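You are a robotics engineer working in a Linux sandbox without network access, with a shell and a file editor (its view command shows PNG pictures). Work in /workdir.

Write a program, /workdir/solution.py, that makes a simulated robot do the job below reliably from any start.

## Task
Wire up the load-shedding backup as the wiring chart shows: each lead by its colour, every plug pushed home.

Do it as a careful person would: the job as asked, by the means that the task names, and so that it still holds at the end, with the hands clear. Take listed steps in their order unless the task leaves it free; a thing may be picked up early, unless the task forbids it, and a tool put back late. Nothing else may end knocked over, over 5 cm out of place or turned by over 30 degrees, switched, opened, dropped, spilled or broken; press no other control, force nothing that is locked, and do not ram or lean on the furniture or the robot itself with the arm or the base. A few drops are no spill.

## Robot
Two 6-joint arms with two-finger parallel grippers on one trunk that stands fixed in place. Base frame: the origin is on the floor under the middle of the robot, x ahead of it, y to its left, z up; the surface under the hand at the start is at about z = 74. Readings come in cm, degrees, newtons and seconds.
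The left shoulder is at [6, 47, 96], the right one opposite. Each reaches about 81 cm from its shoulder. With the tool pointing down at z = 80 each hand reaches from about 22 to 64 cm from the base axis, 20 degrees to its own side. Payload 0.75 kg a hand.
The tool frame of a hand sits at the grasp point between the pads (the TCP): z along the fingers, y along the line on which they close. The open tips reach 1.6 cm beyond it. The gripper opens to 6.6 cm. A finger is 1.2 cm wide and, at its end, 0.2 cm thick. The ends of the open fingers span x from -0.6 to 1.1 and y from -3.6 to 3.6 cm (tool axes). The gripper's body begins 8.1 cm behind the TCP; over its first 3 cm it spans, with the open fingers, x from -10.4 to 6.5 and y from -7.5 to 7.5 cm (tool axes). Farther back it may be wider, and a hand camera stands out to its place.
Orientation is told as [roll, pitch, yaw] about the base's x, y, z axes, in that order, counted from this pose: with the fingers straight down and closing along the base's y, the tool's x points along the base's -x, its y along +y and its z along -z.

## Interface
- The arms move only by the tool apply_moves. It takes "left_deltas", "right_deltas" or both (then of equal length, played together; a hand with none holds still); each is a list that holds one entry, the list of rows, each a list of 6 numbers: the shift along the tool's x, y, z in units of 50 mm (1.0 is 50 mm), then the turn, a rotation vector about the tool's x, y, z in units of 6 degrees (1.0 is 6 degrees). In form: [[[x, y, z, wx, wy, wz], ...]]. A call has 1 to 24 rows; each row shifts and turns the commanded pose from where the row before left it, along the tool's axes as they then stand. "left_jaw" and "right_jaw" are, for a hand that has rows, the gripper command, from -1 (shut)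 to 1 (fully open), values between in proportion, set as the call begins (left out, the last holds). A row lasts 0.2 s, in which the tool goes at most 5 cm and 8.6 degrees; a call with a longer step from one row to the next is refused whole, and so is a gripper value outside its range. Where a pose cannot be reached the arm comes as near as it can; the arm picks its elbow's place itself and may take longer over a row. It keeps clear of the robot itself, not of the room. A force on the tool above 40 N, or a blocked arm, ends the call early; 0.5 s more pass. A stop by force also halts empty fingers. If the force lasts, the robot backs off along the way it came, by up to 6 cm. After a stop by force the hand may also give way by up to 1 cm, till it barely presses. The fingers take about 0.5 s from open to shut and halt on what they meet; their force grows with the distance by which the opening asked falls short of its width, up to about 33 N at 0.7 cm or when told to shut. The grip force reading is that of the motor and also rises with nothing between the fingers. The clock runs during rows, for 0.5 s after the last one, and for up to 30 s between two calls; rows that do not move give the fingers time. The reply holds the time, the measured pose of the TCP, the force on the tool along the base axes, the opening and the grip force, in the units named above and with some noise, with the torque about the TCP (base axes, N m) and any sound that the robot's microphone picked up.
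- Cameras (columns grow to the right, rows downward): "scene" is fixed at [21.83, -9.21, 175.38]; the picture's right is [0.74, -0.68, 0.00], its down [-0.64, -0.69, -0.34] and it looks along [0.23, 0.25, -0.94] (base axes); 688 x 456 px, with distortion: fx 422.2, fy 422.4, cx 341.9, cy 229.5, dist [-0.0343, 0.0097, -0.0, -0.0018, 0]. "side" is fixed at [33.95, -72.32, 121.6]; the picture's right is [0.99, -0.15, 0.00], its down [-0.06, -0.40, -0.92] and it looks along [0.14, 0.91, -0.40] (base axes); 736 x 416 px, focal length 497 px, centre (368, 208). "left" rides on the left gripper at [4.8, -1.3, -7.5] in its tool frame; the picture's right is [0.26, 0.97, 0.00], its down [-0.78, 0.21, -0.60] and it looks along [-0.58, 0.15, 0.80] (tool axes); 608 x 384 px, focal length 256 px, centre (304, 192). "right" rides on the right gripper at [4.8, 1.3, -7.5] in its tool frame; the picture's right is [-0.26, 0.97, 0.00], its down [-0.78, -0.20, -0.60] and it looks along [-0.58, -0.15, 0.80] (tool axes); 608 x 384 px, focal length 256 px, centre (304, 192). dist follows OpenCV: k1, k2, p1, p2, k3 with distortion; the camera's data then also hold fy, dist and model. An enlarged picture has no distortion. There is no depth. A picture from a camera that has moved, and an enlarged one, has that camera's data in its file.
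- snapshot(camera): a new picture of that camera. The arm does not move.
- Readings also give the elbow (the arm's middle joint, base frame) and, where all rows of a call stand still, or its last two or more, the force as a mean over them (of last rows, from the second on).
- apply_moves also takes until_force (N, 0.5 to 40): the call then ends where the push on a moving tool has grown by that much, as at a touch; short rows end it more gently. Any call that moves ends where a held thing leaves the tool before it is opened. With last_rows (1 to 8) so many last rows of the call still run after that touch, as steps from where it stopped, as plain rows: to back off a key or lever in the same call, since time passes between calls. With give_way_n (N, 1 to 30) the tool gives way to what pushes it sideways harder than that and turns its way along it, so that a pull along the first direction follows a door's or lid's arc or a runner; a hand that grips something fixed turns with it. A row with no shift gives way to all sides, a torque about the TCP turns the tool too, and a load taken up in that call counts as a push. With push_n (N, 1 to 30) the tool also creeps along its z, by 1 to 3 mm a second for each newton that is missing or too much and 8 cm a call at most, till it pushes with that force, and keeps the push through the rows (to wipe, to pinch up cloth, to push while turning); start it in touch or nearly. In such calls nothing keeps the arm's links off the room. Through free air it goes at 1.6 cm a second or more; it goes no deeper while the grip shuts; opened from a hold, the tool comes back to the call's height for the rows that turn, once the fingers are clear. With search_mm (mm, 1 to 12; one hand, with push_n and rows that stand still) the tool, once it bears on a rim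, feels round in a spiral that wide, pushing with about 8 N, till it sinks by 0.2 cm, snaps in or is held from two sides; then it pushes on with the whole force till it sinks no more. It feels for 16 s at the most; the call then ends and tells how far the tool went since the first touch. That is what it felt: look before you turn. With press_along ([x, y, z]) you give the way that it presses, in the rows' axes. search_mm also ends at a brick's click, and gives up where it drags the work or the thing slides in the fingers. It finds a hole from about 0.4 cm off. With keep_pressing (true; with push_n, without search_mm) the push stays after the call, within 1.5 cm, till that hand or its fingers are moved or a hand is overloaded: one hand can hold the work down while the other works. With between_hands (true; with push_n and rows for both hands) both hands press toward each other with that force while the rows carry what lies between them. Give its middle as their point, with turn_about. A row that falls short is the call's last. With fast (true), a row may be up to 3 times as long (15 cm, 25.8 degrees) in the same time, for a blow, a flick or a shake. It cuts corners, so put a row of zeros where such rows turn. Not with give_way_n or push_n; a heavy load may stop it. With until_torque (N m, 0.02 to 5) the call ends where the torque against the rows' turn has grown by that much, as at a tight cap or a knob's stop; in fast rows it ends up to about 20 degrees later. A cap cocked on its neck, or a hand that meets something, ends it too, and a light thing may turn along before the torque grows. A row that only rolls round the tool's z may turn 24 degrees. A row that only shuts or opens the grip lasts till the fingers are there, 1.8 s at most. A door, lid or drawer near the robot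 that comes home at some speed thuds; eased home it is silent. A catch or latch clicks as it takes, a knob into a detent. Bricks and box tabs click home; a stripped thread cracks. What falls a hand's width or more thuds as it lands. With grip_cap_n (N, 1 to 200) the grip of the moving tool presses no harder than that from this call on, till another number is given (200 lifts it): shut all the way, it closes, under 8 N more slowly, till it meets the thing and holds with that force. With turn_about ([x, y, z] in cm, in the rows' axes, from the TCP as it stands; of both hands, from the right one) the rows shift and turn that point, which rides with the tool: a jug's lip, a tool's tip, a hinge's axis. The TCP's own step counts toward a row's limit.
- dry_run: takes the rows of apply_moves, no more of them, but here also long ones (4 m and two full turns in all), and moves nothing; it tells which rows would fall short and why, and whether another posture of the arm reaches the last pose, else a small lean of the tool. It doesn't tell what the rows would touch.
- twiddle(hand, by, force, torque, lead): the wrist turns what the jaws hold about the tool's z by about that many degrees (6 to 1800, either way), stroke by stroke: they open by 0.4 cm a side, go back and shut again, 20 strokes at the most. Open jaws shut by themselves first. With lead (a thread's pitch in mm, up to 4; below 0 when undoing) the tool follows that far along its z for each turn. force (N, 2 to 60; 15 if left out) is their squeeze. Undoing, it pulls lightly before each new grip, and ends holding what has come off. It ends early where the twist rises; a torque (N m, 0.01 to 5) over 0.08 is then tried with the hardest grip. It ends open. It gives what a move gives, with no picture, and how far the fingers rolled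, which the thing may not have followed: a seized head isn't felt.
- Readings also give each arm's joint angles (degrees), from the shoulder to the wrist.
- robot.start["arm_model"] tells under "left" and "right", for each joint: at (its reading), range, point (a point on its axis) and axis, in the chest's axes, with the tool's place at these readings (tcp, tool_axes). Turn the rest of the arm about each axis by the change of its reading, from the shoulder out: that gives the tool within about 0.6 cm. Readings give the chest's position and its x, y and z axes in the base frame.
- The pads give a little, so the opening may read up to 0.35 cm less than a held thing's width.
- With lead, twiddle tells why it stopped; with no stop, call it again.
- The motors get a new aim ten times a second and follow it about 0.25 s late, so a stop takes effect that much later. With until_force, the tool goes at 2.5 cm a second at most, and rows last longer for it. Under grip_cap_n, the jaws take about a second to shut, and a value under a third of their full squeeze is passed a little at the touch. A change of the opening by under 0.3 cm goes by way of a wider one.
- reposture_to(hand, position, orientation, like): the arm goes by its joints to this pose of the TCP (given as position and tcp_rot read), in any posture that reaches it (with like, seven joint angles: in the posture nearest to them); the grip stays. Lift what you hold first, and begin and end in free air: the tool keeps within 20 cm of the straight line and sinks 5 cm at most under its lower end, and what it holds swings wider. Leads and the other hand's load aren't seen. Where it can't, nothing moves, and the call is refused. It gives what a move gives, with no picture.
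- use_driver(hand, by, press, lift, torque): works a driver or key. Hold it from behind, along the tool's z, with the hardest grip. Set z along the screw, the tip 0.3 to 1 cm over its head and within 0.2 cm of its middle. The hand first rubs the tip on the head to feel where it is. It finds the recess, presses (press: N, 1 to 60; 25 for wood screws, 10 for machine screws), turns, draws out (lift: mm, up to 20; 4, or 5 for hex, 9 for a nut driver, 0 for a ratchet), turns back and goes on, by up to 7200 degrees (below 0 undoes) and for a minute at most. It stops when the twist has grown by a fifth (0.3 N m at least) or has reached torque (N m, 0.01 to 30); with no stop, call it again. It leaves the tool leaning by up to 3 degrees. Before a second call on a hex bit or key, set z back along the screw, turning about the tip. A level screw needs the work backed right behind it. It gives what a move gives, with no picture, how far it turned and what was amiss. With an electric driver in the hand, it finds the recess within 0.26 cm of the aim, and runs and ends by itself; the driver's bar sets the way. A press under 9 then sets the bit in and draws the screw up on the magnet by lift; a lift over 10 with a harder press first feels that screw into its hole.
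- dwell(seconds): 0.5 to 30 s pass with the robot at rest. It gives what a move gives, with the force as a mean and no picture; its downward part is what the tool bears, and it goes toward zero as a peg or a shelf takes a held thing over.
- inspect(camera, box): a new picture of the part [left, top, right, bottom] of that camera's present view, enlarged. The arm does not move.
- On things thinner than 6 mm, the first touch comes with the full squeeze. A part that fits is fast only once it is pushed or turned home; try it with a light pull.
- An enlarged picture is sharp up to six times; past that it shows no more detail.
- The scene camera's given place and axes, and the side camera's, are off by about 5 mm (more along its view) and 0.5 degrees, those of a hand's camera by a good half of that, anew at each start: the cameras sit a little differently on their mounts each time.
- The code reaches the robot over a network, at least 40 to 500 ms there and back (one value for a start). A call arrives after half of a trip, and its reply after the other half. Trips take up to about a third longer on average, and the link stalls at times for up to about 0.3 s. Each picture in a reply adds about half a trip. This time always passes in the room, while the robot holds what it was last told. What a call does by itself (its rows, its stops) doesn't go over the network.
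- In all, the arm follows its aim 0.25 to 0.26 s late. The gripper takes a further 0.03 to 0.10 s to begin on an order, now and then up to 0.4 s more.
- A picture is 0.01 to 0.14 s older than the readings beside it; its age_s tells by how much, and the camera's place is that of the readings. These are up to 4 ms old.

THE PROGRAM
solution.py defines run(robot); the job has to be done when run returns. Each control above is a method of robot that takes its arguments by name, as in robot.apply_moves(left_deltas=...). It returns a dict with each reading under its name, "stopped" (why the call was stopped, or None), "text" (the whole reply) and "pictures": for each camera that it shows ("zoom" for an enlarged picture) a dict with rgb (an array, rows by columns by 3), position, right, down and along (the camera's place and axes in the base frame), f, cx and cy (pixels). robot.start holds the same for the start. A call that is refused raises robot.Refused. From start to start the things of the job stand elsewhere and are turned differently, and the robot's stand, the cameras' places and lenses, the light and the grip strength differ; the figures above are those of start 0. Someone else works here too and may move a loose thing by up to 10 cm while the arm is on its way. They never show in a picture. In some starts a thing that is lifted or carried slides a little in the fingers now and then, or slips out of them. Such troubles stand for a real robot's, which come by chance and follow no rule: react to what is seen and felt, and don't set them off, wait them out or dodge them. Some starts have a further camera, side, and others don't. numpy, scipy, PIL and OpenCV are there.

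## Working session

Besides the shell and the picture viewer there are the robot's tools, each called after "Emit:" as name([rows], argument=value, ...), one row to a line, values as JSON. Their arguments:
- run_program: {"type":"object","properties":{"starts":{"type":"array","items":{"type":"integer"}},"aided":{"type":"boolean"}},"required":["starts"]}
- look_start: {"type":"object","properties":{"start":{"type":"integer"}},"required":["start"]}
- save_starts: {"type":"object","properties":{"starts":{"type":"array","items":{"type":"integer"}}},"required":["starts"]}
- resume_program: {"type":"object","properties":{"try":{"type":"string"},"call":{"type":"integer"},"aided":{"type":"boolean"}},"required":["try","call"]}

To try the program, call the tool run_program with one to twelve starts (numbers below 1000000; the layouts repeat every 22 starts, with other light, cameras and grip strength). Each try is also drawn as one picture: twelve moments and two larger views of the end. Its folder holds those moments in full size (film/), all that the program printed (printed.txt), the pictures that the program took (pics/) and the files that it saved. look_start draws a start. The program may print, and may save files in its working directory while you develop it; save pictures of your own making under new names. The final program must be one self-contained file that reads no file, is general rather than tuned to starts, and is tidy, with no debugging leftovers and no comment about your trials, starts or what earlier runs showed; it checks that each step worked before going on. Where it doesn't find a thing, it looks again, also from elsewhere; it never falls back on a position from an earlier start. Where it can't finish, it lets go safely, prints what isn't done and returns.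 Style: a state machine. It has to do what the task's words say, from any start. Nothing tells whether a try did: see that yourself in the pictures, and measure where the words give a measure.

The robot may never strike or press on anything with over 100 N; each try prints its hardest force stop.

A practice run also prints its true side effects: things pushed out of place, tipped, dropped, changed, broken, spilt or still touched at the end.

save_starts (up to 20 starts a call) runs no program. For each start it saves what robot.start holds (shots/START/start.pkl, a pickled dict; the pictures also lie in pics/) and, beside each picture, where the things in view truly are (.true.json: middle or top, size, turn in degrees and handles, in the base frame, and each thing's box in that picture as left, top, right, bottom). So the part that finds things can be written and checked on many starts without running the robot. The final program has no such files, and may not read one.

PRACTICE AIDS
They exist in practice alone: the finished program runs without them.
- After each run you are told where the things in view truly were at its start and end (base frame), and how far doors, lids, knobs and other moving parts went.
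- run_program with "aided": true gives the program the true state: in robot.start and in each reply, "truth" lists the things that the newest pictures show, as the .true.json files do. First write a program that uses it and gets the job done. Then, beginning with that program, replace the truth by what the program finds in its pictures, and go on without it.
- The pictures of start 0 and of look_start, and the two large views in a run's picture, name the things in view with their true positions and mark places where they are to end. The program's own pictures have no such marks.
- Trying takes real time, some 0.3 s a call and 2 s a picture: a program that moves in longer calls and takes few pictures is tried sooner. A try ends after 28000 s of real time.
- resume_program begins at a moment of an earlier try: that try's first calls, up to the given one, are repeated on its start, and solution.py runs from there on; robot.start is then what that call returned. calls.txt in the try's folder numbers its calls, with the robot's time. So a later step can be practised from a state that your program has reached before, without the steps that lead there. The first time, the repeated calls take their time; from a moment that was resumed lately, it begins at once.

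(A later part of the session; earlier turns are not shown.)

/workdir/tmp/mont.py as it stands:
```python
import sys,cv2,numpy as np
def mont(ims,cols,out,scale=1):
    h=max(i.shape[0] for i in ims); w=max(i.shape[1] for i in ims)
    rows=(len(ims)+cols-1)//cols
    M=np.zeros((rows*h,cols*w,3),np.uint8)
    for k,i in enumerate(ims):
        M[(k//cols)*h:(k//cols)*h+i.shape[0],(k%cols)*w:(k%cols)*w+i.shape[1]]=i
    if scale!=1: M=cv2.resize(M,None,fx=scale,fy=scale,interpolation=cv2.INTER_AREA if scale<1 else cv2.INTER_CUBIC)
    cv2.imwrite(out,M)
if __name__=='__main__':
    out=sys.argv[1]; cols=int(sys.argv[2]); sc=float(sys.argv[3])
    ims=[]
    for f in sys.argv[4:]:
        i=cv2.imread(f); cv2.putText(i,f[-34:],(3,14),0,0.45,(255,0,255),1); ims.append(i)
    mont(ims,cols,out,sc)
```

Emit:
run_program(starts=[125,126,127,129,131,110])

```text
start 125: the program ran to its end; ended at 969 s after 559 calls; force stops 0; side effects: none; picture: runs/030_start125/film.png
truly, at the start (base frame, cm): blue lead middle [33.1, 22.4, 74.2]; blue plug middle [41.0, 32.0, 74.6], turned -61.0 degrees; blue plug middle [45.5, 23.9, 74.6], turned -61.0 degrees; white lead middle [33.8, 9.0, 74.2]; white plug middle [45.5, 13.0, 74.4], turned -93.0 degrees; white plug middle [45.2, 3.8, 74.5], turned -93.0 degrees; red lead middle [30.7, 3.9, 74.3]; red plug middle [42.0, 9.3, 74.6], turned -85.0 degrees; red plug middle [42.6, 0.1, 74.6], turned -87.0 degrees; green lead middle [35.8, -20.0, 74.3]; green plug middle [46.6, -13.3, 74.6], turned -80.0 degrees; green plug middle [48.2, -22.4, 74.6], turned -80.0 degrees; yellow lead middle [34.0, -33.5, 74.3]; yellow plug middle [46.6, -35.0, 74.6], turned -118.0 degrees; yellow plug middle [42.2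, -43.1, 74.6], turned -118.0 degrees
truly, at the end (base frame, cm): blue lead middle [41.6, 5.2, 75.8]; blue plug middle [52.6, 13.5, 77.8], turned -90.0 degrees; blue plug middle [52.6, -3.0, 77.8], turned -91.0 degrees; white lead middle [41.3, 25.0, 76.0]; white plug middle [52.5, 31.5, 77.8], turned -90.0 degrees; white plug middle [52.5, 19.5, 77.9], turned -89.0 degrees; red lead middle [43.0, -5.3, 75.7]; red plug middle [52.6, 7.5, 77.8], turned -90.0 degrees; red plug middle [52.6, -18.5, 77.8], turned -90.0 degrees; green lead middle [41.3, -36.0, 75.8]; green plug middle [52.8, -30.5, 77.8], turned -90.0 degrees; green plug middle [52.8, -42.0, 77.8], turned -90.0 degrees; yellow lead middle [41.5, -16.6, 75.8]; yellow plug middle [52.8, -9.0, 77.8], turned -90.0 degrees; yellow plug middle [52.8, -24.5, 77.8], turned -90.0 degrees

start 126: the program ran to its end; ended at 794 s after 527 calls; force stops 1, the hardest at 40 N; side effects: none; picture: runs/030_start126/film.png
truly, at the start (base frame, cm): blue lead middle [30.2, 18.5, 74.2]; blue plug middle [41.4, 23.8, 74.6], turned -86.0 degrees; blue plug middle [42.2, 14.5, 74.6], turned -83.0 degrees; white lead middle [33.7, 11.0, 74.3]; white plug middle [43.3, 19.0, 74.4], turned -67.0 degrees; white plug middle [46.0, 10.3, 74.5], turned -75.0 degrees; red lead middle [34.7, 0.0, 74.2]; red plug middle [47.4, 1.3, 74.6], turned -105.0 degrees; red plug middle [44.5, -7.4, 74.6], turned -107.0 degrees; green lead middle [34.7, -11.5, 74.3]; green plug middle [47.1, -14.5, 74.6], turned -125.0 degrees; green plug middle [41.8, -22.0, 74.6], turned -125.0 degrees; yellow lead middle [36.5, -36.1, 74.3]; yellow plug middle [47.8, -30.6, 74.6], turned -85.0 degrees; yellow plug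 middle [48.6, -39.8, 74.6], turned -85.0 degrees
truly, at the end (base frame, cm): blue lead middle [41.5, 10.2, 75.7]; blue plug middle [52.6, 18.5, 77.8], turned -90.0 degrees; blue plug middle [52.4, 2.1, 77.7], turned -92.0 degrees; white lead middle [41.2, 30.4, 76.0]; white plug middle [52.3, 36.5, 77.8], turned -90.0 degrees; white plug middle [52.6, 24.5, 77.8], turned -90.0 degrees; red lead middle [43.0, -0.4, 75.8]; red plug middle [52.6, 12.5, 77.8], turned -90.0 degrees; red plug middle [52.6, -13.5, 77.8], turned -91.0 degrees; green lead middle [41.3, -31.1, 75.8]; green plug middle [52.8, -25.5, 77.8], turned -90.0 degrees; green plug middle [52.8, -37.0, 77.8], turned -90.0 degrees; yellow lead middle [41.5, -11.7, 75.7]; yellow plug middle [52.8, -4.0, 77.8], turned -90.0 degrees; yellow plug middle [52.8, -19.5, 77.8], turned -90.0 degrees

start 127: the program ran to its end; ended at 1255 s after 776 calls; force stops 1, the hardest at 40 N; side effects: none; picture: runs/030_start127/film.png
truly, at the start (base frame, cm): blue lead middle [37.7, 28.3, 74.2]; blue plug middle [49.2, 33.3, 74.6], turned -88.0 degrees; blue plug middle [49.5, 24.1, 74.6], turned -88.0 degrees; white lead middle [31.1, 4.1, 74.4]; white plug middle [41.6, 11.3, 74.4], turned -75.0 degrees; white plug middle [43.0, 2.5, 74.5], turned -74.0 degrees; red lead middle [31.2, -6.1, 74.4]; red plug middle [42.5, -3.6, 74.6], turned -103.0 degrees; red plug middle [42.8, -12.3, 74.6], turned -101.0 degrees; green lead middle [27.8, -24.5, 74.2]; green plug middle [38.2, -17.3, 74.6], turned -77.0 degrees; green plug middle [40.3, -26.3, 74.6], turned -77.0 degrees; yellow lead middle [30.2, -50.0, 74.3]; yellow plug middle [37.7, -39.9, 74.6], turned -58.0 degrees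; yellow plug middle [42.6, -47.7, 74.6], turned -58.0 degrees
truly, at the end (base frame, cm): blue lead middle [41.6, 0.2, 75.7]; blue plug middle [52.6, 8.5, 77.7], turned -90.0 degrees; blue plug middle [52.6, -8.0, 77.8], turned -90.0 degrees; white lead middle [40.4, 15.8, 77.0]; white plug middle [44.7, 26.8, 74.7], turned 163.0 degrees; white plug middle [52.6, 14.5, 77.8], turned 90.0 degrees; red lead middle [44.0, -10.3, 76.9]; red plug middle [52.6, 2.5, 77.8], turned 91.0 degrees; red plug middle [52.6, -23.5, 77.8], turned 89.0 degrees; green lead middle [41.3, -41.0, 75.8]; green plug middle [52.8, -35.5, 77.8], turned -90.0 degrees; green plug middle [52.8, -47.0, 77.8], turned -90.0 degrees; yellow lead middle [41.5, -21.9, 76.4]; yellow plug middle [52.8, -14.0, 77.8], turned -90.0 degrees; yellow plug middle [52.8, -29.5, 77.8], turned -90.0 degrees

start 129: the program ran to its end; ended at 891 s after 511 calls; force stops 0; side effects: none; picture: runs/030_start129/film.png
truly, at the start (base frame, cm): blue lead middle [36.3, 30.2, 74.2]; blue plug middle [46.5, 37.4, 74.6], turned -76.0 degrees; blue plug middle [48.7, 28.5, 74.6], turned -76.0 degrees; white lead middle [31.9, 9.8, 74.2]; white plug middle [41.2, 17.9, 74.4], turned -71.0 degrees; white plug middle [44.4, 9.3, 74.5], turned -71.0 degrees; red lead middle [30.4, -3.1, 74.2]; red plug middle [40.6, 4.2, 74.6], turned -76.0 degrees; red plug middle [42.8, -4.8, 74.6], turned -76.0 degrees; green lead middle [31.4, -17.2, 74.3]; green plug middle [42.0, -10.3, 74.6], turned -78.0 degrees; green plug middle [43.9, -19.3, 74.6], turned -78.0 degrees; yellow lead middle [34.7, -28.7, 74.3]; yellow plug middle [46.8, -25.1, 74.6], turned -95.0 degrees; yellow plug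 middle [46.1, -34.3, 74.6], turned -95.0 degrees
truly, at the end (base frame, cm): blue lead middle [41.6, 10.2, 75.8]; blue plug middle [52.6, 18.5, 77.8], turned -90.0 degrees; blue plug middle [52.6, 2.0, 77.8], turned -90.0 degrees; white lead middle [41.3, 30.3, 75.9]; white plug middle [52.5, 36.5, 77.8], turned -90.0 degrees; white plug middle [52.6, 24.5, 77.8], turned -90.0 degrees; red lead middle [43.0, -0.4, 75.8]; red plug middle [52.6, 12.5, 77.8], turned -90.0 degrees; red plug middle [52.6, -13.5, 77.8], turned -90.0 degrees; green lead middle [41.3, -31.0, 75.8]; green plug middle [52.8, -25.5, 77.8], turned -90.0 degrees; green plug middle [52.8, -37.0, 77.8], turned -90.0 degrees; yellow lead middle [41.5, -11.6, 75.8]; yellow plug middle [52.8, -4.0, 77.8], turned -90.0 degrees; yellow plug middle [52.8, -19.5, 77.8], turned -90.0 degrees

start 131: the program ran to its end; ended at 960 s after 565 calls; force stops 0; side effects: none; picture: runs/030_start131/film.png
truly, at the start (base frame, cm): blue lead middle [27.9, 41.7, 74.2]; blue plug middle [40.0, 45.7, 74.6], turned -93.0 degrees; blue plug middle [39.1, 36.6, 74.6], turned -95.0 degrees; white lead middle [28.4, 42.2, 74.5]; white plug middle [41.7, 40.9, 74.4], turned -110.0 degrees; white plug middle [35.5, 32.9, 74.5], turned -116.0 degrees; red lead middle [31.3, 24.1, 74.2]; red plug middle [43.6, 22.3, 74.6], turned -120.0 degrees; red plug middle [39.0, 14.3, 74.6], turned -120.0 degrees; green lead middle [27.2, -6.3, 74.3]; green plug middle [37.8, 0.6, 74.6], turned -78.0 degrees; green plug middle [39.7, -8.4, 74.6], turned -78.0 degrees; yellow lead middle [28.3, -21.2, 74.3]; yellow plug middle [40.8, -19.1, 74.6], turned -102.0 degrees; yellow plug middle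 [38.9, -28.1, 74.6], turned -102.0 degrees
truly, at the end (base frame, cm): blue lead middle [36.6, 20.2, 75.9]; blue plug middle [47.6, 28.5, 77.8], turned -90.0 degrees; blue plug middle [47.6, 12.0, 77.8], turned -90.0 degrees; white lead middle [36.3, 40.3, 76.0]; white plug middle [47.5, 46.5, 77.8], turned -90.0 degrees; white plug middle [47.6, 34.5, 77.8], turned -90.0 degrees; red lead middle [38.0, 9.4, 75.8]; red plug middle [47.6, 22.5, 77.8], turned -90.0 degrees; red plug middle [47.6, -3.5, 77.8], turned -90.0 degrees; green lead middle [36.3, -21.1, 75.9]; green plug middle [47.8, -15.5, 77.8], turned -90.0 degrees; green plug middle [47.8, -27.0, 77.8], turned -90.0 degrees; yellow lead middle [36.5, -1.6, 75.8]; yellow plug middle [47.8, 6.0, 77.8], turned -90.0 degrees; yellow plug middle [47.8, -9.5, 77.8], turned -90.0 degrees

start 110: the program ran to its end; ended at 1658 s after 983 calls; force stops 1, the hardest at 40 N; side effects: none; picture: runs/030_start110/film.png
truly, at the start (base frame, cm): blue lead middle [36.6, 37.5, 74.2]; blue plug middle [47.6, 43.5, 74.6], turned -83.0 degrees; blue plug middle [48.7, 34.3, 74.6], turned -83.0 degrees; white lead middle [35.6, 20.7, 74.2]; white plug middle [44.6, 27.9, 74.4], turned -81.0 degrees; white plug middle [48.9, 19.3, 74.5], turned -75.0 degrees; red lead middle [29.6, 18.4, 74.3]; red plug middle [40.5, 23.7, 74.6], turned -85.0 degrees; red plug middle [41.7, 16.6, 74.6], turned -77.0 degrees; green lead middle [38.1, -7.3, 74.3]; green plug middle [49.1, -1.1, 74.6], turned -82.0 degrees; green plug middle [50.5, -10.2, 74.6], turned -82.0 degrees; yellow lead middle [36.9, -12.3, 74.3]; yellow plug middle [48.2, -6.4, 74.6], turned -84.0 degrees; yellow plug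 middle [49.1, -15.6, 74.6], turned -84.0 degrees
truly, at the end (base frame, cm): blue lead middle [46.5, 19.9, 75.8]; blue plug middle [57.5, 28.5, 77.8], turned -88.0 degrees; blue plug middle [57.5, 12.0, 77.6], turned -90.0 degrees; white lead middle [46.4, 39.7, 76.5]; white plug middle [57.5, 46.5, 77.8], turned -90.0 degrees; white plug middle [57.6, 34.5, 77.8], turned 90.0 degrees; red lead middle [49.4, 14.5, 77.1]; red plug middle [48.6, -1.4, 74.6], turned -16.0 degrees; red plug middle [57.6, 22.5, 77.8], turned -88.0 degrees; green lead middle [46.3, -21.0, 75.8]; green plug middle [57.8, -15.5, 77.8], turned -90.0 degrees; green plug middle [57.8, -27.0, 77.8], turned -90.0 degrees; yellow lead middle [46.6, -1.4, 75.7]; yellow plug middle [57.8, 6.0, 77.8], turned -90.0 degrees; yellow plug middle [57.8, -9.5, 77.8], turned -90.0 degrees
```

```bash
cd /workdir; cut -c1-200 runs/030_start127/trace.txt | grep -v "   bear\|   close s1\|   close s0.9" | tail -130
```

```text
== green -> -48 at [-18.5 -26.2] h 76 t 201.8 call 125 cord 25 under  pic 53
 pick right -8 at [-18.5 -25.9 0.7] h 76 sc 1.00  SHIFT to [-8.1 -48.2] h 0 pic 57
== red -> ROUTER 12 V at [-12.8 26.7] h -111 t 248.0 call 155 cord 25 under  pic 64
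 pick left -40 at [-12.9 26.4 0.3] h -111 sc 0.87  SHIFT to [-8.1 5.7] h 0 pic 68
== red -> BATTERY 12 V at [-14.9 25.5] h 68 t 312.9 call 187 cord 25 under  pic 75
 pick left -28 at [-15.3 25.6 0.3] h 67 sc 1.00   pic 76
   hold s0.86 [0.12 0.01 -0.04] pitch -1 nose [-3.82 -0.09 0.45] [-0.2 -0.6 -0.4] pic 79
   hold s0.86 [0.12 -0.00 -0.03] pitch -1 nose [-1.34 0.06 -0.03] [-0.2 -0.2 0.0] pic 81
   press (20, 6) from [-0.10 -0.11 -0.20] went [0.71 0.10 -0.18] no 4s q45 [-20.2  58.3] stopped in row 3 (left hand): it sank and bears again, or is held from two sides; the commanded pose is now the
   hold s0.93 [-0.00 0.01 0.26] pitch -10 nose [0.48 -0.01 -0.07] [-0.1 -7.5 0.3] pic 82
   press (30, 2) from [0.34 -0.02 -0.40] went [0.82 -0.02 0.34] SNAP 11s q45 [-14.5  69.6]  
   gap BATTERY 12 V 0.02 n59 s1.00 pic 84
== red -> ROUTER 12 V at [-9.7 5.5] h -84 t 378.6 call 223 cord 25 under  pic 87
 pick right 0 at [-9.9 5.4 0.7] h -80 sc 1.00  SHIFT to [-8.1 -0.5] h 0 pic 88
== red -> ROUTER 12 V at [-9.8 2.7] h -66 t 414.9 call 244 cord 25 under  pic 92
 pick right -16 at [-9.8 2.8 0.6] h -65 sc 1.00   pic 93
   hold s0.91 [0.14 -0.03 -0.02] pitch 1 nose [-3.61 0.01 0.16] [0.4 1.2 -0.8] pic 96
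   hold s0.91 [0.13 -0.03 -0.03] pitch 1 nose [-1.29 -0.05 0.09] [-0.2 -0.2 0.4] pic 98
   press (20, 6) from [-0.19 0.10 -0.01] went [1.17 -0.10 -0.02] SNAP 5s q45 [-13.8  44. ]  
   gap ROUTER 12 V -0.09 n75 s1.00 pic 100
== yellow -> FIBRE LAN at [-16.6 -29.0] h 32 t 466.7 call 278 cord 14 under  pic 103
 pick right -16 at [-16.5 -28.9 0.5] h 33 sc 0.99   pic 104
   hold s0.98 [-0.19 -0.02 -0.00] pitch 0 nose [-3.65 -0.09 0.48] [0.1 -1.2 -0.7] pic 107
   hold s1.00 [-0.21 -0.02 0.01] pitch 0 nose [-1.31 0.03 -0.04] [-0.2 0.8 -0.3] pic 109
   press (20, 6) from [-0.11 0.04 -0.02] went [1.47 -0.00 0.02] SNAP 4s q45 [-13.2  56.8]  
   gap FIBRE LAN 0.01 n48 s1.00 pic 111
== yellow -> ROUTER WAN at [-12.0 -31.3] h -66 t 523.5 call 314 cord 25 under  pic 117
 pick right -28 at [-11.9 -31.3 0.8] h -65 sc 0.96   pic 118
   hold s1.00 [0.06 -0.03 0.02] pitch 1 nose [-3.69 0.22 0.59] [0.8 0.3 -1.1] pic 121
   hold s1.00 [0.06 -0.04 0.03] pitch 1 nose [-1.28 0.10 0.05] [-0.2 -0.2 0.1] pic 123
   press (20, 6) from [-0.20 0.02 0.10] went [1.51 -0.04 -0.11] SNAP 8s q45 [-32.1  24.3]  
   gap ROUTER WAN 0.09 n45 s1.00 pic 125
== blue -> FIBRE 9 V at [-4.6 35.2] h 2 t 581.2 call 349 cord 25 under  pic 128
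== blue -> FIBRE 9 V at [-4.4 35.1] h 2 t 597.6 call 357 cord 25 under  pic 132
 pick left -24 at [-4.5 35.1 0.7] h 2 sc 1.00  SHIFT to [-15.7 7.5] h -25 pic 136
== blue -> FIBRE 9 V at [-17.0 7.9] h -41 t 647.3 call 384 cord 25 under  pic 140
 pick right -28 at [-17.1 8.1 0.8] h -41 sc 1.00   pic 141
   hold s0.83 [0.13 -0.01 -0.06] pitch -1 nose [-3.56 -0.13 0.30] [-0.6 -1.1 0.7] pic 144
   hold s0.86 [0.10 -0.01 -0.04] pitch -1 nose [-1.27 0.05 0.10] [-0.1 0.3 0.2] pic 146
   press (20, 6) from [-0.18 0.06 -0.03] went [1.16 -0.04 -0.02] SNAP 4s q45 [-26.5  52.4]  
   gap FIBRE 9 V -0.13 n55 s1.00 pic 148
== blue -> BATTERY 9 V at [-11.9 31.0] h 66 t 704.1 call 422 cord 25 under  pic 154
 pick left -28 at [-12.0 31.2 0.4] h 66 sc 1.00   pic 155
   hold s0.78 [0.17 0.00 -0.04] pitch -1 nose [-4.00 0.13 0.33] [-0.4 -1.0 -1.0] pic 158
   hold s0.79 [0.16 -0.01 -0.02] pitch -2 nose [-1.27 -0.15 0.00] [0.0 -1.1 -0.3] pic 160
   press (20, 6) from [-0.22 -0.10 -0.08] went [1.17 0.09 -0.03] SNAP 4s q45 [-21.1  48.9]  
   gap BATTERY 9 V -0.04 n39 s1.00 pic 162
== green -> ROUTER LAN at [-9.7 -48.4] h -6 t 760.6 call 455 cord 25 under  pic 165
 pick right -20 at [-9.6 -48.3 0.4] h -5 sc 1.00   pic 166
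   hold s1.00 [0.04 -0.01 0.01] pitch -1 nose [-3.58 0.41 0.46] [0.4 -1.4 0.7] pic 169
   hold s1.00 [0.03 -0.00 0.02] pitch -1 nose [-1.41 -0.00 -0.01] [0.0 -0.1 0.3] pic 171
   press (20, 6) from [-0.20 -0.00 -0.06] went [1.50 0.01 0.03] SNAP 4s q45 [-12.1  33.8]  
   gap ROUTER LAN 0.02 n34 s1.00 pic 173
== green -> PHONE LAN at [-10.9 -50.4] h -58 t 811.1 call 488 cord 20 under  pic 176
 pick right -24 at [-11.1 -50.4 0.5] h -57 sc 1.00   pic 177
   hold s0.96 [0.05 -0.04 -0.01] pitch 0 nose [-3.69 0.15 0.58] [0.5 -0.2 -0.6] pic 180
   hold s1.00 [0.03 -0.04 -0.01] pitch 1 nose [-1.28 0.02 0.08] [-0.1 0.1 0.0] pic 182
   press (20, 6) from [-0.22 0.00 -0.05] went [1.63 -0.02 0.06] SNAP 4s q45 [-1.9 21.6]  
   gap PHONE LAN 0.00 n19 s1.00 pic 184
== white -> BATTERY USB at [-10.4 49.6] h 7 t 863.2 call 523 cord 25 under  pic 187
 pick left -16 at [-10.5 49.5 0.5] h 7 sc 0.86   pic 188
   close s0.89 [0.01 -0.10 -0.08] [-0.1 0.8 -0.0] pic 189
   hold s0.93 [-0.16 -0.04 0.14] pitch -5 nose [-3.85 -0.03 0.64] [0.3 -5.1 -1.7] pic 191
Setback: the white plug has slid in the fingers.
-- recover t 890.0 pic 191
-- survey t 901.5 pic 191
-- search_sockets t 963.9 pic 219
   gap LAMP USB inf n33 s0.70 pic 221
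   gap BATTERY USB inf n42 s0.70 pic 223
A white plug is nowhere to be seen.
== white -> BATTERY USB at [-10.3 49.2] h 21 t 976.9 call 605 cord 25 under  pic 226
   ENTANGLED 0.67 pic 227
-- unthread t 980.9 pic 227
   cord ('[-0.00 -0.08]', 'clutter 0.00') behind 12.6 pic 228
 pinch left -8 at [-20.6 45.0 0.2] h 22 sc 0.77 behind 12.6 SHIFT to [-8.1 43.2] h 0 pic 228
   width 0.38
== white -> BATTERY USB at [-9.8 43.0] h -3 t 1017.5 call 626 cord 25 under  pic 231
 pick left -20 at [-9.6 42.9 0.5] h -3 sc 1.00   pic 232
   close s0.87 [-0.02 -0.05 -0.01] [0.2 0.7 0.2] pic 233
   hold s0.89 [-0.20 0.01 -0.07] pitch 1 nose [-3.75 -0.01 0.53] [0.1 0.6 -0.6] pic 235
   hold s0.91 [-0.21 0.01 -0.07] pitch 1 nose [-1.19 -0.09 0.10] [-0.1 -0.2 0.1] pic 237
   press (20, 6) from [-0.15 -0.02 0.07] went [1.01 -0.03 0.00] SNAP 4s q45 [-14.1  47.4]  
   gap BATTERY USB 0.07 n29 s1.00 pic 239
== white -> LAMP USB at [-13.0 43.4] h 63 t 1068.5 call 658 cord 14 under  pic 242
Setback: the white plug is not seen clearly from near by.
-- recover t 1072.6 pic 243
== white -> LAMP USB at [-13.0 43.4] h 63 t 1078.7 call 665 cord 14 under  pic 246
Setback: the white plug is not seen clearly from near by.
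-- recover t 1083.5 pic 247
== white -> LAMP USB at [-12.9 43.5] h 63 t 1089.4 call 671 cord 14 under  pic 250
-- unthread t 1089.4 pic 250
   cord ('[-0.00 0.24]', 'clutter 0.00') behind 6.2 pic 251
 pinch left -8 at [-15.2 39.3 0.2] h 62 sc 0.85 behind 6.2 SHIFT to [-8.1 36.5] h 0 pic 251
   width 0.3
== white -> LAMP USB at [-9.5 36.5] h 0 t 1126.2 call 691 cord 0 under  pic 254
   ENTANGLED 0.26 pic 255
Setback: the white plug is not seen clearly from near by.
-- recover t 1130.1 pic 255
== white -> LAMP USB at [-8.0 37.5] h 47 t 1134.9 call 698 cord 18 under  pic 258
Setback: the white plug is not seen clearly from near by.
-- recover t 1139.0 pic 259
== white -> LAMP USB at [-8.0 37.5] h 47 t 1144.5 call 704 cord 18 under  pic 262
-- unthread t 1144.5 pic 262
   cord ('[0.00 0.32]', 'clutter 0.00') behind 6.2 pic 263
 pinch left -8 at [-11.2 33.9 0.2] h 49 sc 0.85 behind 6.2 SHIFT to [-11.1 40.5] h 0 pic 263
   width 0.3
== white -> LAMP USB at [-12.7 42.6] h 56 t 1179.5 call 723 cord 16 under  pic 266
Setback: the white plug is not seen clearly from near by.
-- recover t 1183.4 pic 267
== white -> LAMP USB at [-12.7 42.6] h 56 t 1189.1 call 730 cord 16 under  pic 270
Setback: the white plug is not seen clearly from near by.
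-- recover t 1193.0 pic 271
== white -> LAMP USB at [-12.7 42.6] h 56 t 1198.5 call 736 cord 16 under  pic 274
-- unthread t 1198.5 pic 274
   cord ('[0.00 0.40]', 'clutter 0.00') behind 6.2 pic 275
 pinch left -8 at [-15.6 38.7 0.2] h 53 sc 0.89 behind 6.2 SHIFT to [-8.1 36.5] h 0 pic 275
   width 0.3
-- check t 1232.5 pic 278
   gap BATTERY USB 0.11 n39 s0.90 pic 280
   gap BATTERY 9 V -0.06 n39 s1.00 pic 281
   gap BATTERY 12 V 0.02 n39 s1.00 pic 282
   gap FIBRE 9 V -0.12 n42 s1.00 pic 284
   gap FIBRE LAN 0.03 n42 s1.00 pic 285
   gap ROUTER 12 V -0.08 n29 s1.00 pic 287
   gap ROUTER WAN 0.07 n29 s1.00 pic 288
   gap ROUTER LAN -0.03 n29 s1.00 pic 289
   gap PHONE LAN -0.02 n19 s1.00 pic 291
-- finish t 1251.7 pic 291
Not done: the white lead is not plugged into LAMP USB.
END t 1254.7 pics 291 cpu 110 home 9
```

View /workdir/runs/030_start127/film.png

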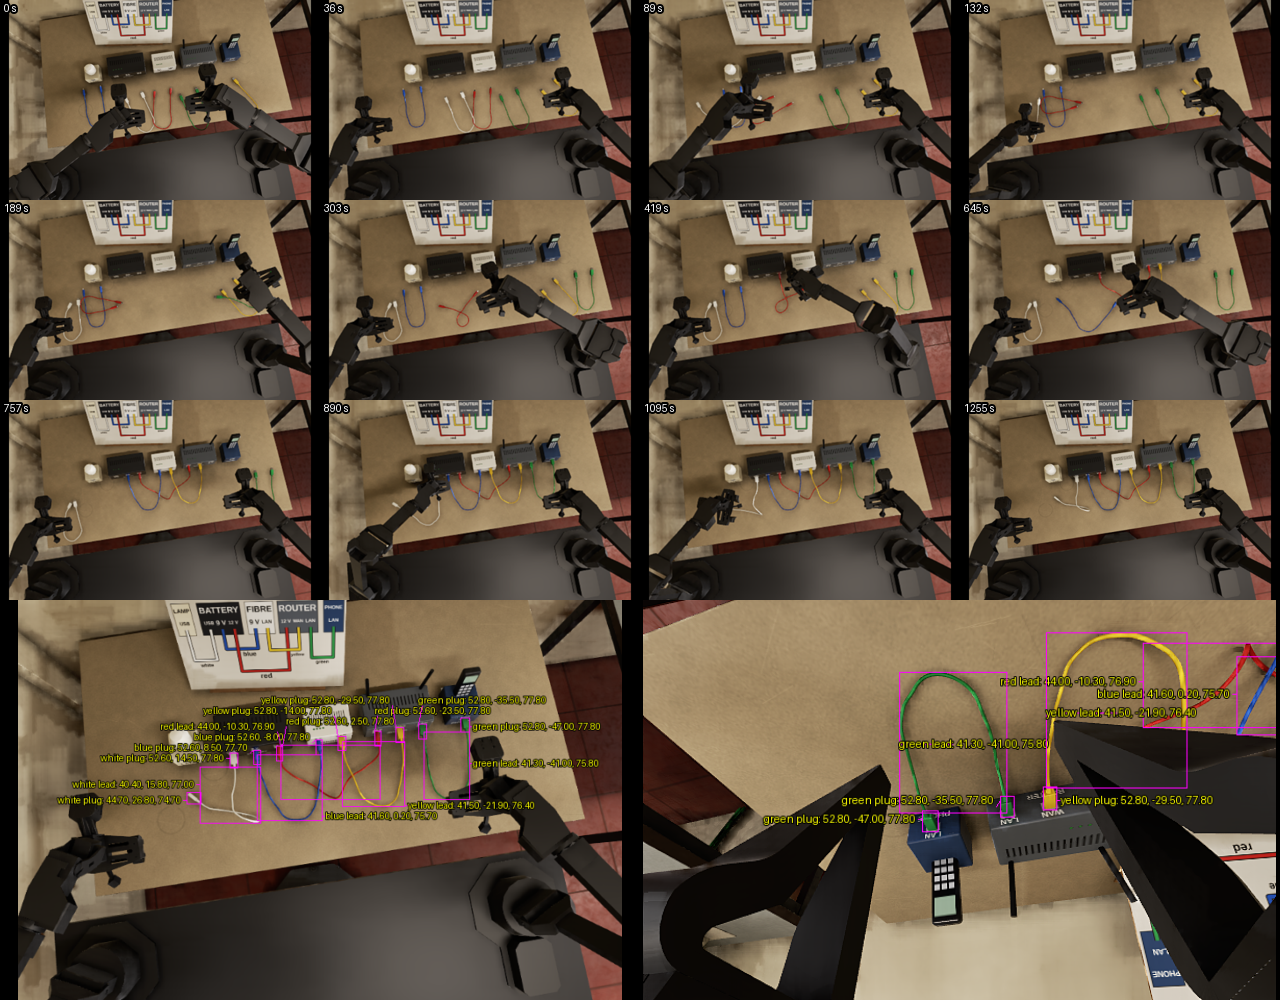

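```bash
cd /workdir && python3 tmp/mont.py tmp/m.jpg 3 0.85 runs/030_start127/dbg/{191,226,227,242,243,254,255,259,267}.jpg
```

```text
(no output)
```

View /workdir/tmp/m.jpg

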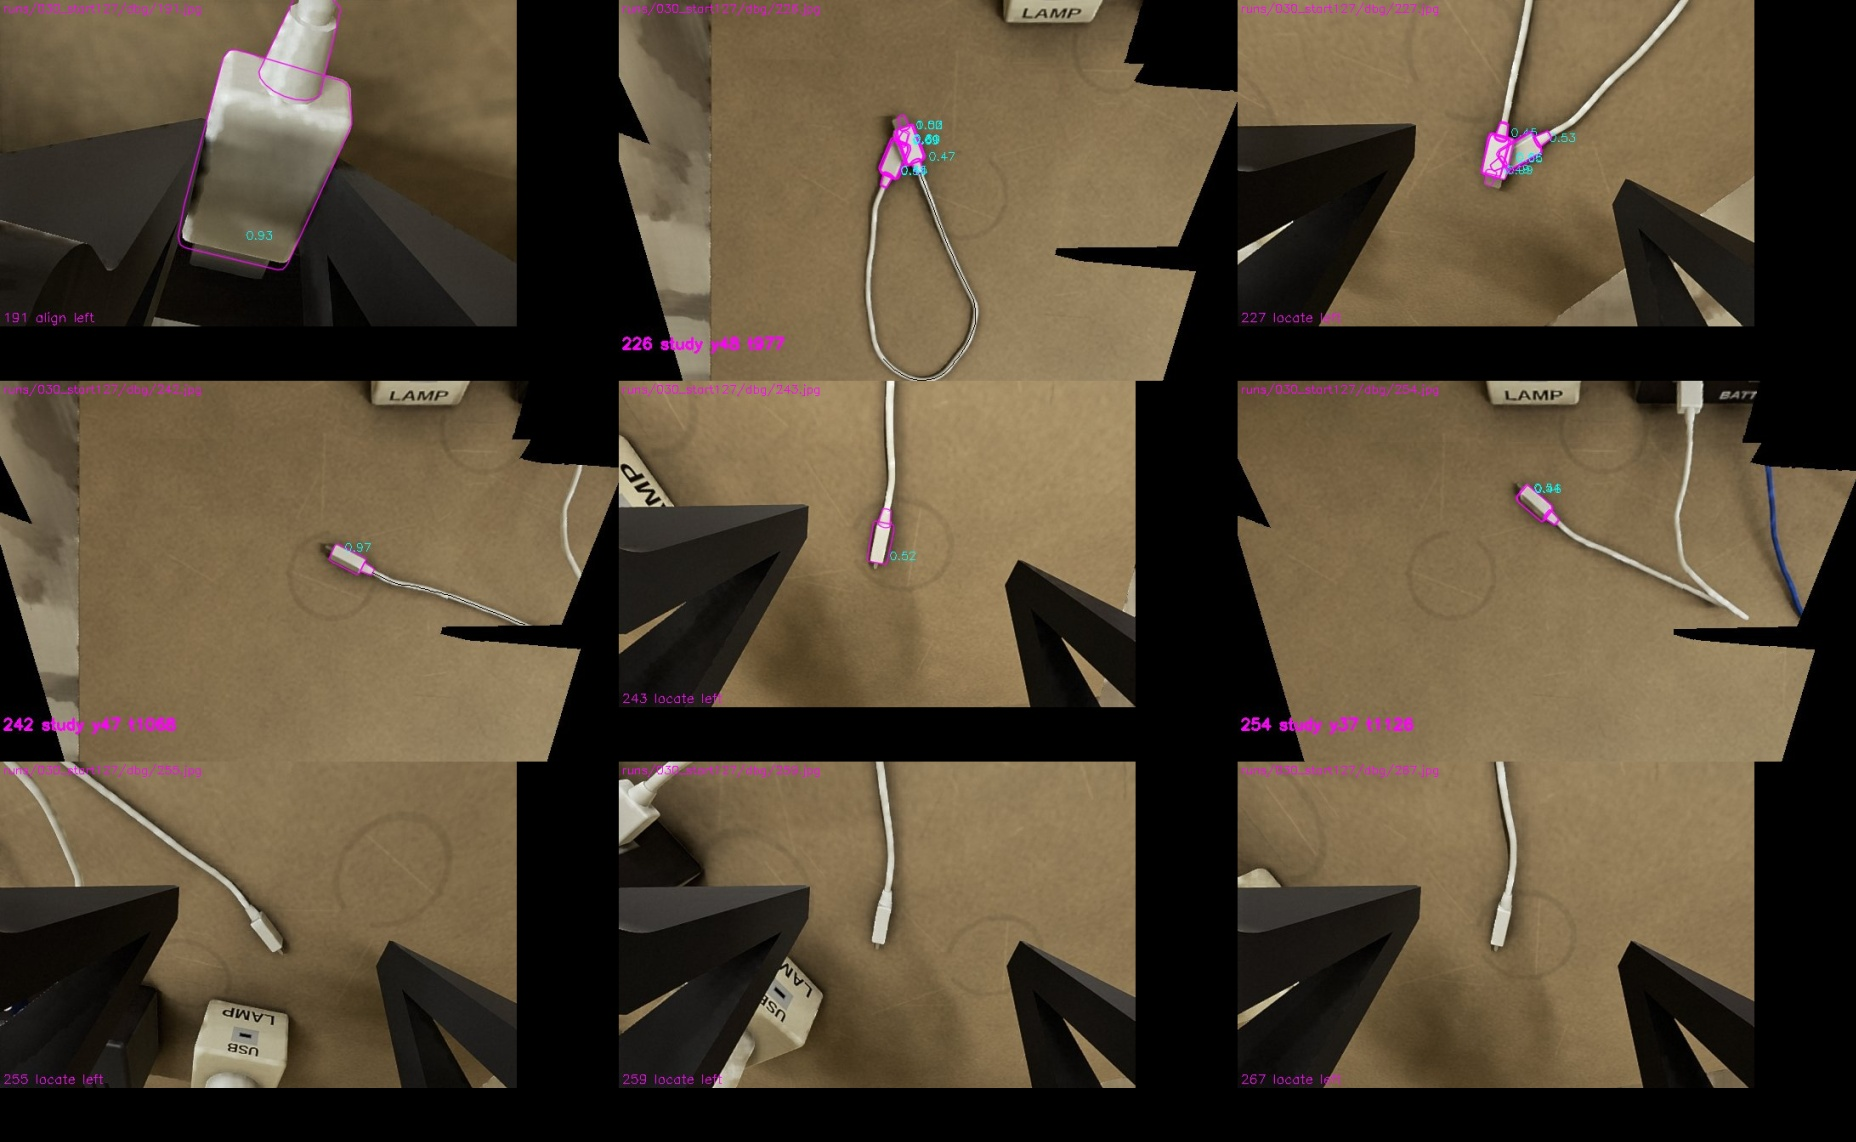

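```bash
cd /workdir && cut -c1-170 runs/030_start110/trace.txt | grep -v "   bear\|   close s1\|   close s0.9\|   hold s1\|   hold s0.[89]" | head -150
```

```text
-- find_row t 0.0 pic 0
-- survey t 15.7 pic 6
== white -> 50 at [-14.4 19.6] h 11 t 38.7 call 28 cord 14 under  pic 15
 pick left -8 at [-14.5 19.1 0.1] h 10 sc 1.00  SHIFT to [-8.1 50.1] h 0 pic 19
== white -> 42 at [-14.9 16.1] h -71 t 89.6 call 59 cord 25 under [(11, 'red')] pic 29
-- unthread t 89.6 pic 29
   cord ('[0.00 -0.48]', 'clutter 0.00') behind 14.2 pic 33
 pinch left -8 at [-20.5 27.4 0.2] h -64 sc 0.95 behind 14.2 SHIFT to [-8.1 42.2] h 0 pic 33
   width 0.3
== white -> 59 at [-11.4 49.0] h 64 t 130.9 call 83 cord 25 under  pic 36
 pick left -8 at [-11.8 48.2 0.2] h 65 sc 0.99  SHIFT to [-8.1 58.8] h 0 pic 40
== white -> 51 at [-12.6 38.8] h -68 t 178.2 call 111 cord 25 under  pic 47
   ENTANGLED 1.25 pic 51
-- unthread t 187.1 pic 51
   cord ('[0.00 -1.60]', 'clutter 0.00') behind 7.8 pic 55
 pinch left -8 at [-16.2 44.3 0.2] h -63 sc 0.69 behind 7.8 SHIFT to [-8.1 49.9] h 0 pic 55
   width 0.0
Setback: the fingers shut to 0.0 cm, not on the white lead.
-- recover t 210.9 pic 55
== white -> 51 at [-13.6 38.7] h -84 t 220.5 call 135 cord 25 under  pic 58
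   ENTANGLED 1.00 pic 62
-- unthread t 230.9 pic 62
   cord ('[0.00 -0.72]', 'clutter 0.00') behind 11.0 pic 66
 pinch left -8 at [-16.4 47.6 0.2] h -76 sc 0.91 behind 11.0 SHIFT to [-8.1 50.5] h 0 pic 66
   width 1.66
Setback: the fingers shut to 1.66 cm, not on the white lead.
-- recover t 255.8 pic 66
== white -> 51 at [-13.6 38.8] h -84 t 265.6 call 161 cord 25 under  pic 69
-- unthread t 265.6 pic 69
   cord ('[0.00 -0.72]', 'clutter 0.00') behind 6.2 pic 73
 pinch left -8 at [-14.6 43.4 0.2] h -78 sc 0.92 behind 6.2 SHIFT to [-8.1 49.7] h 0 pic 73
   width 0.34
== green -> -41 at [-9.1 -19.7] h 8 t 317.9 call 188 cord 25 under  pic 79
 pick right -8 at [-8.6 -19.2 0.4] h 8 sc 1.00  SHIFT to [-8.1 -40.9] h 0 pic 83
== green -> -32 at [-9.8 -11.5] h 50 t 357.9 call 214 cord 25 under  pic 90
 pick right -16 at [-9.9 -11.5 0.6] h 49 sc 1.00  SHIFT to [-8.1 -32.1] h 0 pic 94
-- survey t 399.8 pic 101
== red -> BATTERY 12 V at [-6.6 55.2] h 55 t 405.0 call 245 cord 25 under  pic 104
 pick left -28 at [-7.1 55.0 0.6] h 56 sc 1.00   pic 105
   press (20, 6) from [-0.21 0.13 -0.04] went [1.15 -0.20 -0.07] SNAP 4s q45 [-35.1  32.2]  
   gap BATTERY 12 V 0.02 n66 s1.00 pic 112
== red -> ROUTER 12 V at [-8.1 16.5] h 70 t 458.6 call 280 cord 25 under  pic 115
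 pick left -24 at [-8.3 16.2 0.5] h 69 sc 0.83  SHIFT to [-8.1 -7.5] h 0 pic 119
   close s0.84 [-0.03 0.04 0.06] [0.6 0.8 0.1] pic 120
== red -> ROUTER 12 V at [-10.2 -7.4] h -50 t 502.3 call 304 cord 25 under  pic 123
 pick left -24 at [-10.3 -7.1 0.5] h -52 sc 0.99  SHIFT to [-8.1 -6.5] h 0 pic 124
== red -> ROUTER 12 V at [-10.5 -6.0] h -47 t 541.4 call 322 cord 25 under  pic 128
 pick left -16 at [-10.7 -6.1 0.7] h -48 sc 0.98  SHIFT to [-12.7 -10.6] h -25 pic 129
== red -> ROUTER 12 V at [-14.8 -6.3] h -137 t 578.6 call 340 cord 25 under  pic 133
   miss locate [0.68 -0.63 -2.83 0.06 0.01 -0.21] at [-11.6 -4.1 16.1] rows 21 call 341 q [ 47.2  62.9   0.   16.4  -4.9  99.5 -75.7] | 
   miss locate [0.89 -0.90 -0.38 0.02 -0.02 -0.18] at [-11.9 -3.8 13.6] rows 3 call 342 q [ 47.2  64.4   0.   18.3  -5.2  98.5 -77.5] | 
Setback: the left arm fell short of its goal.
-- recover t 592.5 pic 133
== red -> ROUTER 12 V at [-14.8 -6.2] h -137 t 598.5 call 346 cord 25 under  pic 136
 pick left -8 at [-15.7 -6.4 0.2] h -137 sc 0.99  SHIFT to [-11.1 -6.2] h 0 pic 137
== red -> ROUTER 12 V at [-12.7 -5.8] h -61 t 644.5 call 367 cord 25 under  pic 141
 pick left -16 at [-12.8 -5.9 0.5] h -61 sc 1.00  SHIFT to [-11.1 -5.8] h 0 pic 142
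== red -> ROUTER 12 V at [-13.4 -5.3] h -53 t 685.8 call 386 cord 25 under  pic 146
 pick left -8 at [-13.6 -5.5 0.4] h -53 sc 1.00  SHIFT to [-11.1 -5.3] h 0 pic 147
   miss pick [0.19 0.40 -3.63 0.05 0.02 -0.09] at [-14.2 -5.4 10.3] rows 3 call 389 q [49.  47.7  0.  57.6 -2.1 64.7  3.1] | 
   miss study [3.50 1.09 -1.09 0.05 0.01 -0.09] at [-31.7 26.3 25.1] rows 10 call 405 q [ 32.6 -25.1   0.  128.4  -5.7  69.1  40.6] | 
== yellow -> FIBRE LAN at [-11.2 -16.5] h 2 t 735.8 call 409 cord 25 under  pic 154
   miss locate [3.51 1.30 -0.77 0.05 0.01 -0.08] at [-31.7 26.1 24.8] rows 10 call 415 q [ 33.1 -24.8   0.  128.9  -6.   68.3  41. ] | 
 pick right -16 at [-11.4 -16.4 0.5] h 2 sc 1.00  SHIFT to [-18.6 -5.5] h 0 pic 158
== yellow -> FIBRE LAN at [-19.1 -5.3] h 31 t 782.0 call 434 cord 11 under  pic 162
 pick left -32 at [-19.2 -5.3 0.5] h 30 sc 1.00   pic 163
   miss pick [0.31 1.52 -3.32 0.05 0.03 -0.09] at [-20.2 -5.8 2.6] rows 6 call 441 q [ 65.1  57.    0.   60.5 -37.3  69.9 111.9] | 
   miss pick [0.29 1.59 -3.27 0.05 0.02 -0.09] at [-19.8 -5.7 1.9] rows 6 call 442 q [ 64.5  57.6   0.   60.7 -37.3  68.7 111.9] | 
   press (20, 6) from [-0.10 -0.04 -0.06] went [1.35 -0.09 -0.09] SNAP 4s q45 [-28.7  57.7]  
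   gap FIBRE LAN -0.02 n59 s1.00 pic 170
== yellow -> ROUTER WAN at [-10.0 -23.6] h -44 t 833.7 call 469 cord 25 under  pic 173
 pick right -28 at [-10.0 -23.5 0.7] h -45 sc 0.97   pic 174
   press (20, 6) from [-0.12 -0.11 0.06] went [1.28 0.10 0.02] SNAP 5s q45 [-25.  49.]  
   gap ROUTER WAN 0.05 n45 s1.00 pic 181
== blue -> FIBRE 9 V at [-10.0 25.6] h 2 t 884.0 call 504 cord 25 under  pic 184
 pick left -24 at [-10.2 25.6 0.6] h 2 sc 1.00   pic 185
   press (20, 6) from [-0.07 -0.04 0.05] went [0.95 -0.02 -0.13] SNAP 3s q45 [-22.8  52.1]  
   gap FIBRE 9 V -0.10 n47 s1.00 pic 192
== blue -> BATTERY 9 V at [-12.1 30.4] h 65 t 931.3 call 537 cord 18 under  pic 195
 pick left -28 at [-12.2 30.4 0.7] h 65 sc 1.00   pic 196
   press (20, 6) from [-0.11 -0.04 -0.01] went [1.22 -0.01 -0.15] SNAP 5s q45 [-22.1  33.1]  
   gap BATTERY 9 V -0.07 n42 s1.00 pic 203
== green -> ROUTER LAN at [-9.8 -32.1] h -4 t 982.6 call 573 cord 25 under  pic 206
 pick right -28 at [-9.7 -32.2 0.4] h -4 sc 1.00   pic 207
   press (20, 6) from [-0.10 0.05 0.06] went [1.39 -0.02 -0.04] SNAP 4s q45 [-23.8  42.1]  
   gap ROUTER LAN 0.03 n33 s1.00 pic 214
== green -> PHONE LAN at [-10.0 -40.7] h -33 t 1028.3 call 605 cord 25 under  pic 217
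 pick right -28 at [-9.7 -41.0 0.3] h -34 sc 1.00   pic 218
   press (20, 6) from [-0.17 0.04 -0.07] went [1.41 -0.04 0.02] SNAP 6s q45 [-24.2  28. ]  
   gap PHONE LAN 0.03 n19 s1.00 pic 225
== red -> ROUTER 12 V at [-12.5 -5.7] h -46 t 1077.9 call 639 cord 25 under [(16, 'blue'), (17, 'blue')] pic 228
-- unthread t 1077.9 pic 228
   cord ('[0.00 -0.32]', 'clutter 0.02') behind 18.2 pic 229
 pinch left -8 at [-16.7 8.6 0.2] h -73 sc 0.94 behind 18.2 SHIFT to [-5.6 -11.8] h -50 pic 229
   width 0.32
   !! carry ['pop'] call 650
-- check t 1117.2 pic 232
   gap BATTERY 9 V -0.01 n46 s1.00 pic 234
   gap BATTERY 12 V inf n46 s1.00 pic 235
   gap BATTERY 12 V inf n51 s1.00 pic 237
The red plug is not home in BATTERY 12 V.
   gap FIBRE 9 V -0.10 n53 s1.00 pic 239
   gap FIBRE LAN -0.05 n53 s1.00 pic 240
   gap ROUTER WAN 0.11 n34 s1.00 pic 242
   gap ROUTER LAN 0.02 n34 s1.00 pic 243
   gap PHONE LAN -0.01 n19 s1.00 pic 245
-- survey t 1133.6 pic 245
== red -> ROUTER 12 V at [-13.5 4.6] h 105 t 1140.4 call 682 cord 10 under  pic 248
   ENTANGLED 0.76 pic 249
-- unthread t 1149.1 pic 249
   cord ('[0.00 0.32]', 'clutter 0.00') behind 4.6 pic 250
 pinch left -8 at [-13.0 1.4 0.2] h 106 sc 0.78 behind 4.6 SHIFT to [-22.1 8.4] h 50 pic 250
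   width 0.32
== red -> ROUTER 12 V at [-11.9 5.3] h -22 t 1194.8 call 705 cord 25 under  pic 253
   ENTANGLED 1.06 pic 254
-- unthread t 1198.2 pic 254
   cord ('[0.00 -0.56]', 'clutter 0.14') behind 14.2 pic 255
 pinch left -8 at [-24.3 8.1 0.2] h -12 sc 1.00 behind 14.2 SHIFT to [-12.7 0.6] h 25 pic 255
   width 0.0
Setback: the fingers shut to 0.0 cm, not on the red lead.
-- recover t 1211.5 pic 255
== red -> ROUTER 12 V at [-12.0 5.5] h -25 t 1218.0 call 721 cord 25 under  pic 258
   ENTANGLED 1.03 pic 259
-- unthread t 1221.5 pic 259
   cord ('[0.00 -0.24]', 'clutter 0.08') behind 14.2 pic 260
 pinch left -8 at [-24.3 8.1 0.2] h -12 sc 0.99 behind 14.2 SHIFT to [-12.7 0.7] h 25 pic 260
   width 0.0
Setback: the fingers shut to 0.0 cm, not on the red lead.
-- recover t 1235.0 pic 260
== white -> BATTERY USB at [-9.9 47.3] h -34 t 1243.6 call 737 cord 25 under  pic 263
 pick left -28 at [-10.1 47.3 0.6] h -34 sc 0.89   pic 264
   close s0.82 [-0.01 0.03 0.21] [-0.1 -2.0 -0.3] pic 265
   press (20, 6) from [-0.18 0.03 -0.03] went [1.04 -0.11 -0.04] SNAP 4s q45 [-21.   25.3]  
   gap BATTERY USB 0.06 n33 s0.99 pic 271
== white -> LAMP USB at [-11.4 47.3] h 57 t 1297.7 call 774 cord 25 under  pic 277
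 pick left -28 at [-11.3 47.7 0.5] h 57 sc 0.92   pic 278
   hold s0.72 [-0.15 0.00 -0.05] pitch 1 nose [-1.29 0.09 0.09] [0.0 0.1 0.4] pic 283
   press (20, 6) from [-0.18 -0.02 -0.07] went [0.79 -0.01 0.02] SNAP 5s q45 [-4.1 19.4]  
   gap LAMP USB 0.08 n17 s1.00 pic 285
== red -> ROUTER 12 V at [-12.3 5.4] h -26 t 1346.7 call 808 cord 25 under  pic 288
-- unthread t 1346.7 pic 288
   cord ('[0.00 0.00]', 'clutter 0.00') behind 14.2 pic 289
 pinch left -8 at [-24.6 8.1 0.2] h -12 sc 1.00 behind 14.2 SHIFT to [-12.7 0.5] h 25 pic 289
   width 0.0
Setback: the fingers shut to 0.0 cm, not on the red lead.
-- recover t 1365.1 pic 289
== red -> BATTERY 12 V at [-22.0 8.0] h 33 t 1371.7 call 822 cord 8 under  pic 292
 pick left -28 at [-21.9 8.4 0.3] h 34 sc 0.77   pic 293
   press (20, 6) from [-0.12 0.13 0.05] went [1.04 -0.20 -0.16] SNAP 5s q45 [-26.2  36.1]  
   gap BATTERY 12 V -0.05 n32 s1.00 pic 300
```

```bash
cd /workdir
grep -n "FIBRE 9 V\|LAMP USB\|Setback\|!!\|miss" -A0 runs/030_start126/trace.txt | cut -c1-200; grep -n -A8 "== blue -> FIBRE\|== white -> LAMP" runs/030_start126/trace.txt | cut -c1-200 | tail -24; for r in 125 129 131; do echo $r; grep -n "Setback\|!!\|not home\|nowhere\|miss \| no \|None\|Traceback\|unwound" runs/030_start$r/trace.txt | cut -c1-200; done
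```

```text
58:== blue -> FIBRE 9 V at [-11.8 17.5] h 5 t 465.4 call 305 cord 16 under  pic 116
--
66:   gap FIBRE 9 V 0.16 n44 s1.00 pic 124
--
103:== white -> LAMP USB at [-9.8 40.6] h 28 t 716.2 call 474 cord 25 under  pic 171
--
111:   gap LAMP USB 0.14 n15 s0.87 pic 179
--
113:   gap LAMP USB 0.18 n15 s0.90 pic 181
--
117:   gap FIBRE 9 V 0.06 n44 s1.00 pic 187
58:== blue -> FIBRE 9 V at [-11.8 17.5] h 5 t 465.4 call 305 cord 16 under  pic 116
59- pick left -28 at [-11.3 17.5 0.0] h 5 sc 1.00   pic 117
60-   close s1.00 [-0.35 -0.07 0.06] [-0.4 0.1 -0.2] pic 118
61-   bear n40 [-0.13 0.05 -0.15] pic 119
62-   hold s0.85 [-0.01 0.01 -0.04] pitch -2 nose [-3.48 0.01 0.32] [0.1 -2.7 -0.2] pic 120
63-   bear n16 [0.05 -0.01 0.04] pic 121
64-   hold s0.86 [-0.07 -0.00 -0.01] pitch -2 nose [-1.29 -0.01 0.09] [-0.2 0.7 0.1] pic 122
65-   press (20, 6) from [-0.18 0.04 0.05] went [1.81 -0.32 1.03] SNAP 5s q45 [-17.6  67.6]  
66-   gap FIBRE 9 V 0.16 n44 s1.00 pic 124
--
103:== white -> LAMP USB at [-9.8 40.6] h 28 t 716.2 call 474 cord 25 under  pic 171
104- pick left -24 at [-9.8 40.5 0.3] h 29 sc 1.00   pic 172
105-   close s0.93 [0.01 -0.11 -0.01] [-0.4 0.0 -0.1] pic 173
106-   bear n27 [-0.03 0.00 -0.02] pic 174
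107-   hold s0.64 [0.03 0.01 0.04] pitch -1 nose [-3.58 -0.28 0.57] [-1.0 -1.9 0.1] pic 175
108-   bear n8 [0.06 -0.07 0.12] pic 176
109-   hold s0.68 [-0.01 0.02 -0.01] pitch 1 nose [-1.15 -0.12 -0.01] [0.2 2.0 0.1] pic 177
110-   press (20, 6) from [-0.44 0.00 -0.17] went [1.22 -0.10 0.79] SNAP 18s q45 [-14.6  26.5]  
111-   gap LAMP USB 0.14 n15 s0.87 pic 179
125
108:   press (20, 6) from [-0.07 -0.03 -0.02] went [0.28 -0.46 0.14] no 18s q45 [-6.2 44. ]  
110:   unwound [-0.57 0.87 -1.03 0.00 -0.02 -0.01] lag [0.17 0.09 0.32 -0.00 -0.01 -0.00] 1.0s None
129
131
95:Setback: the white plug has slid in the fingers.
```

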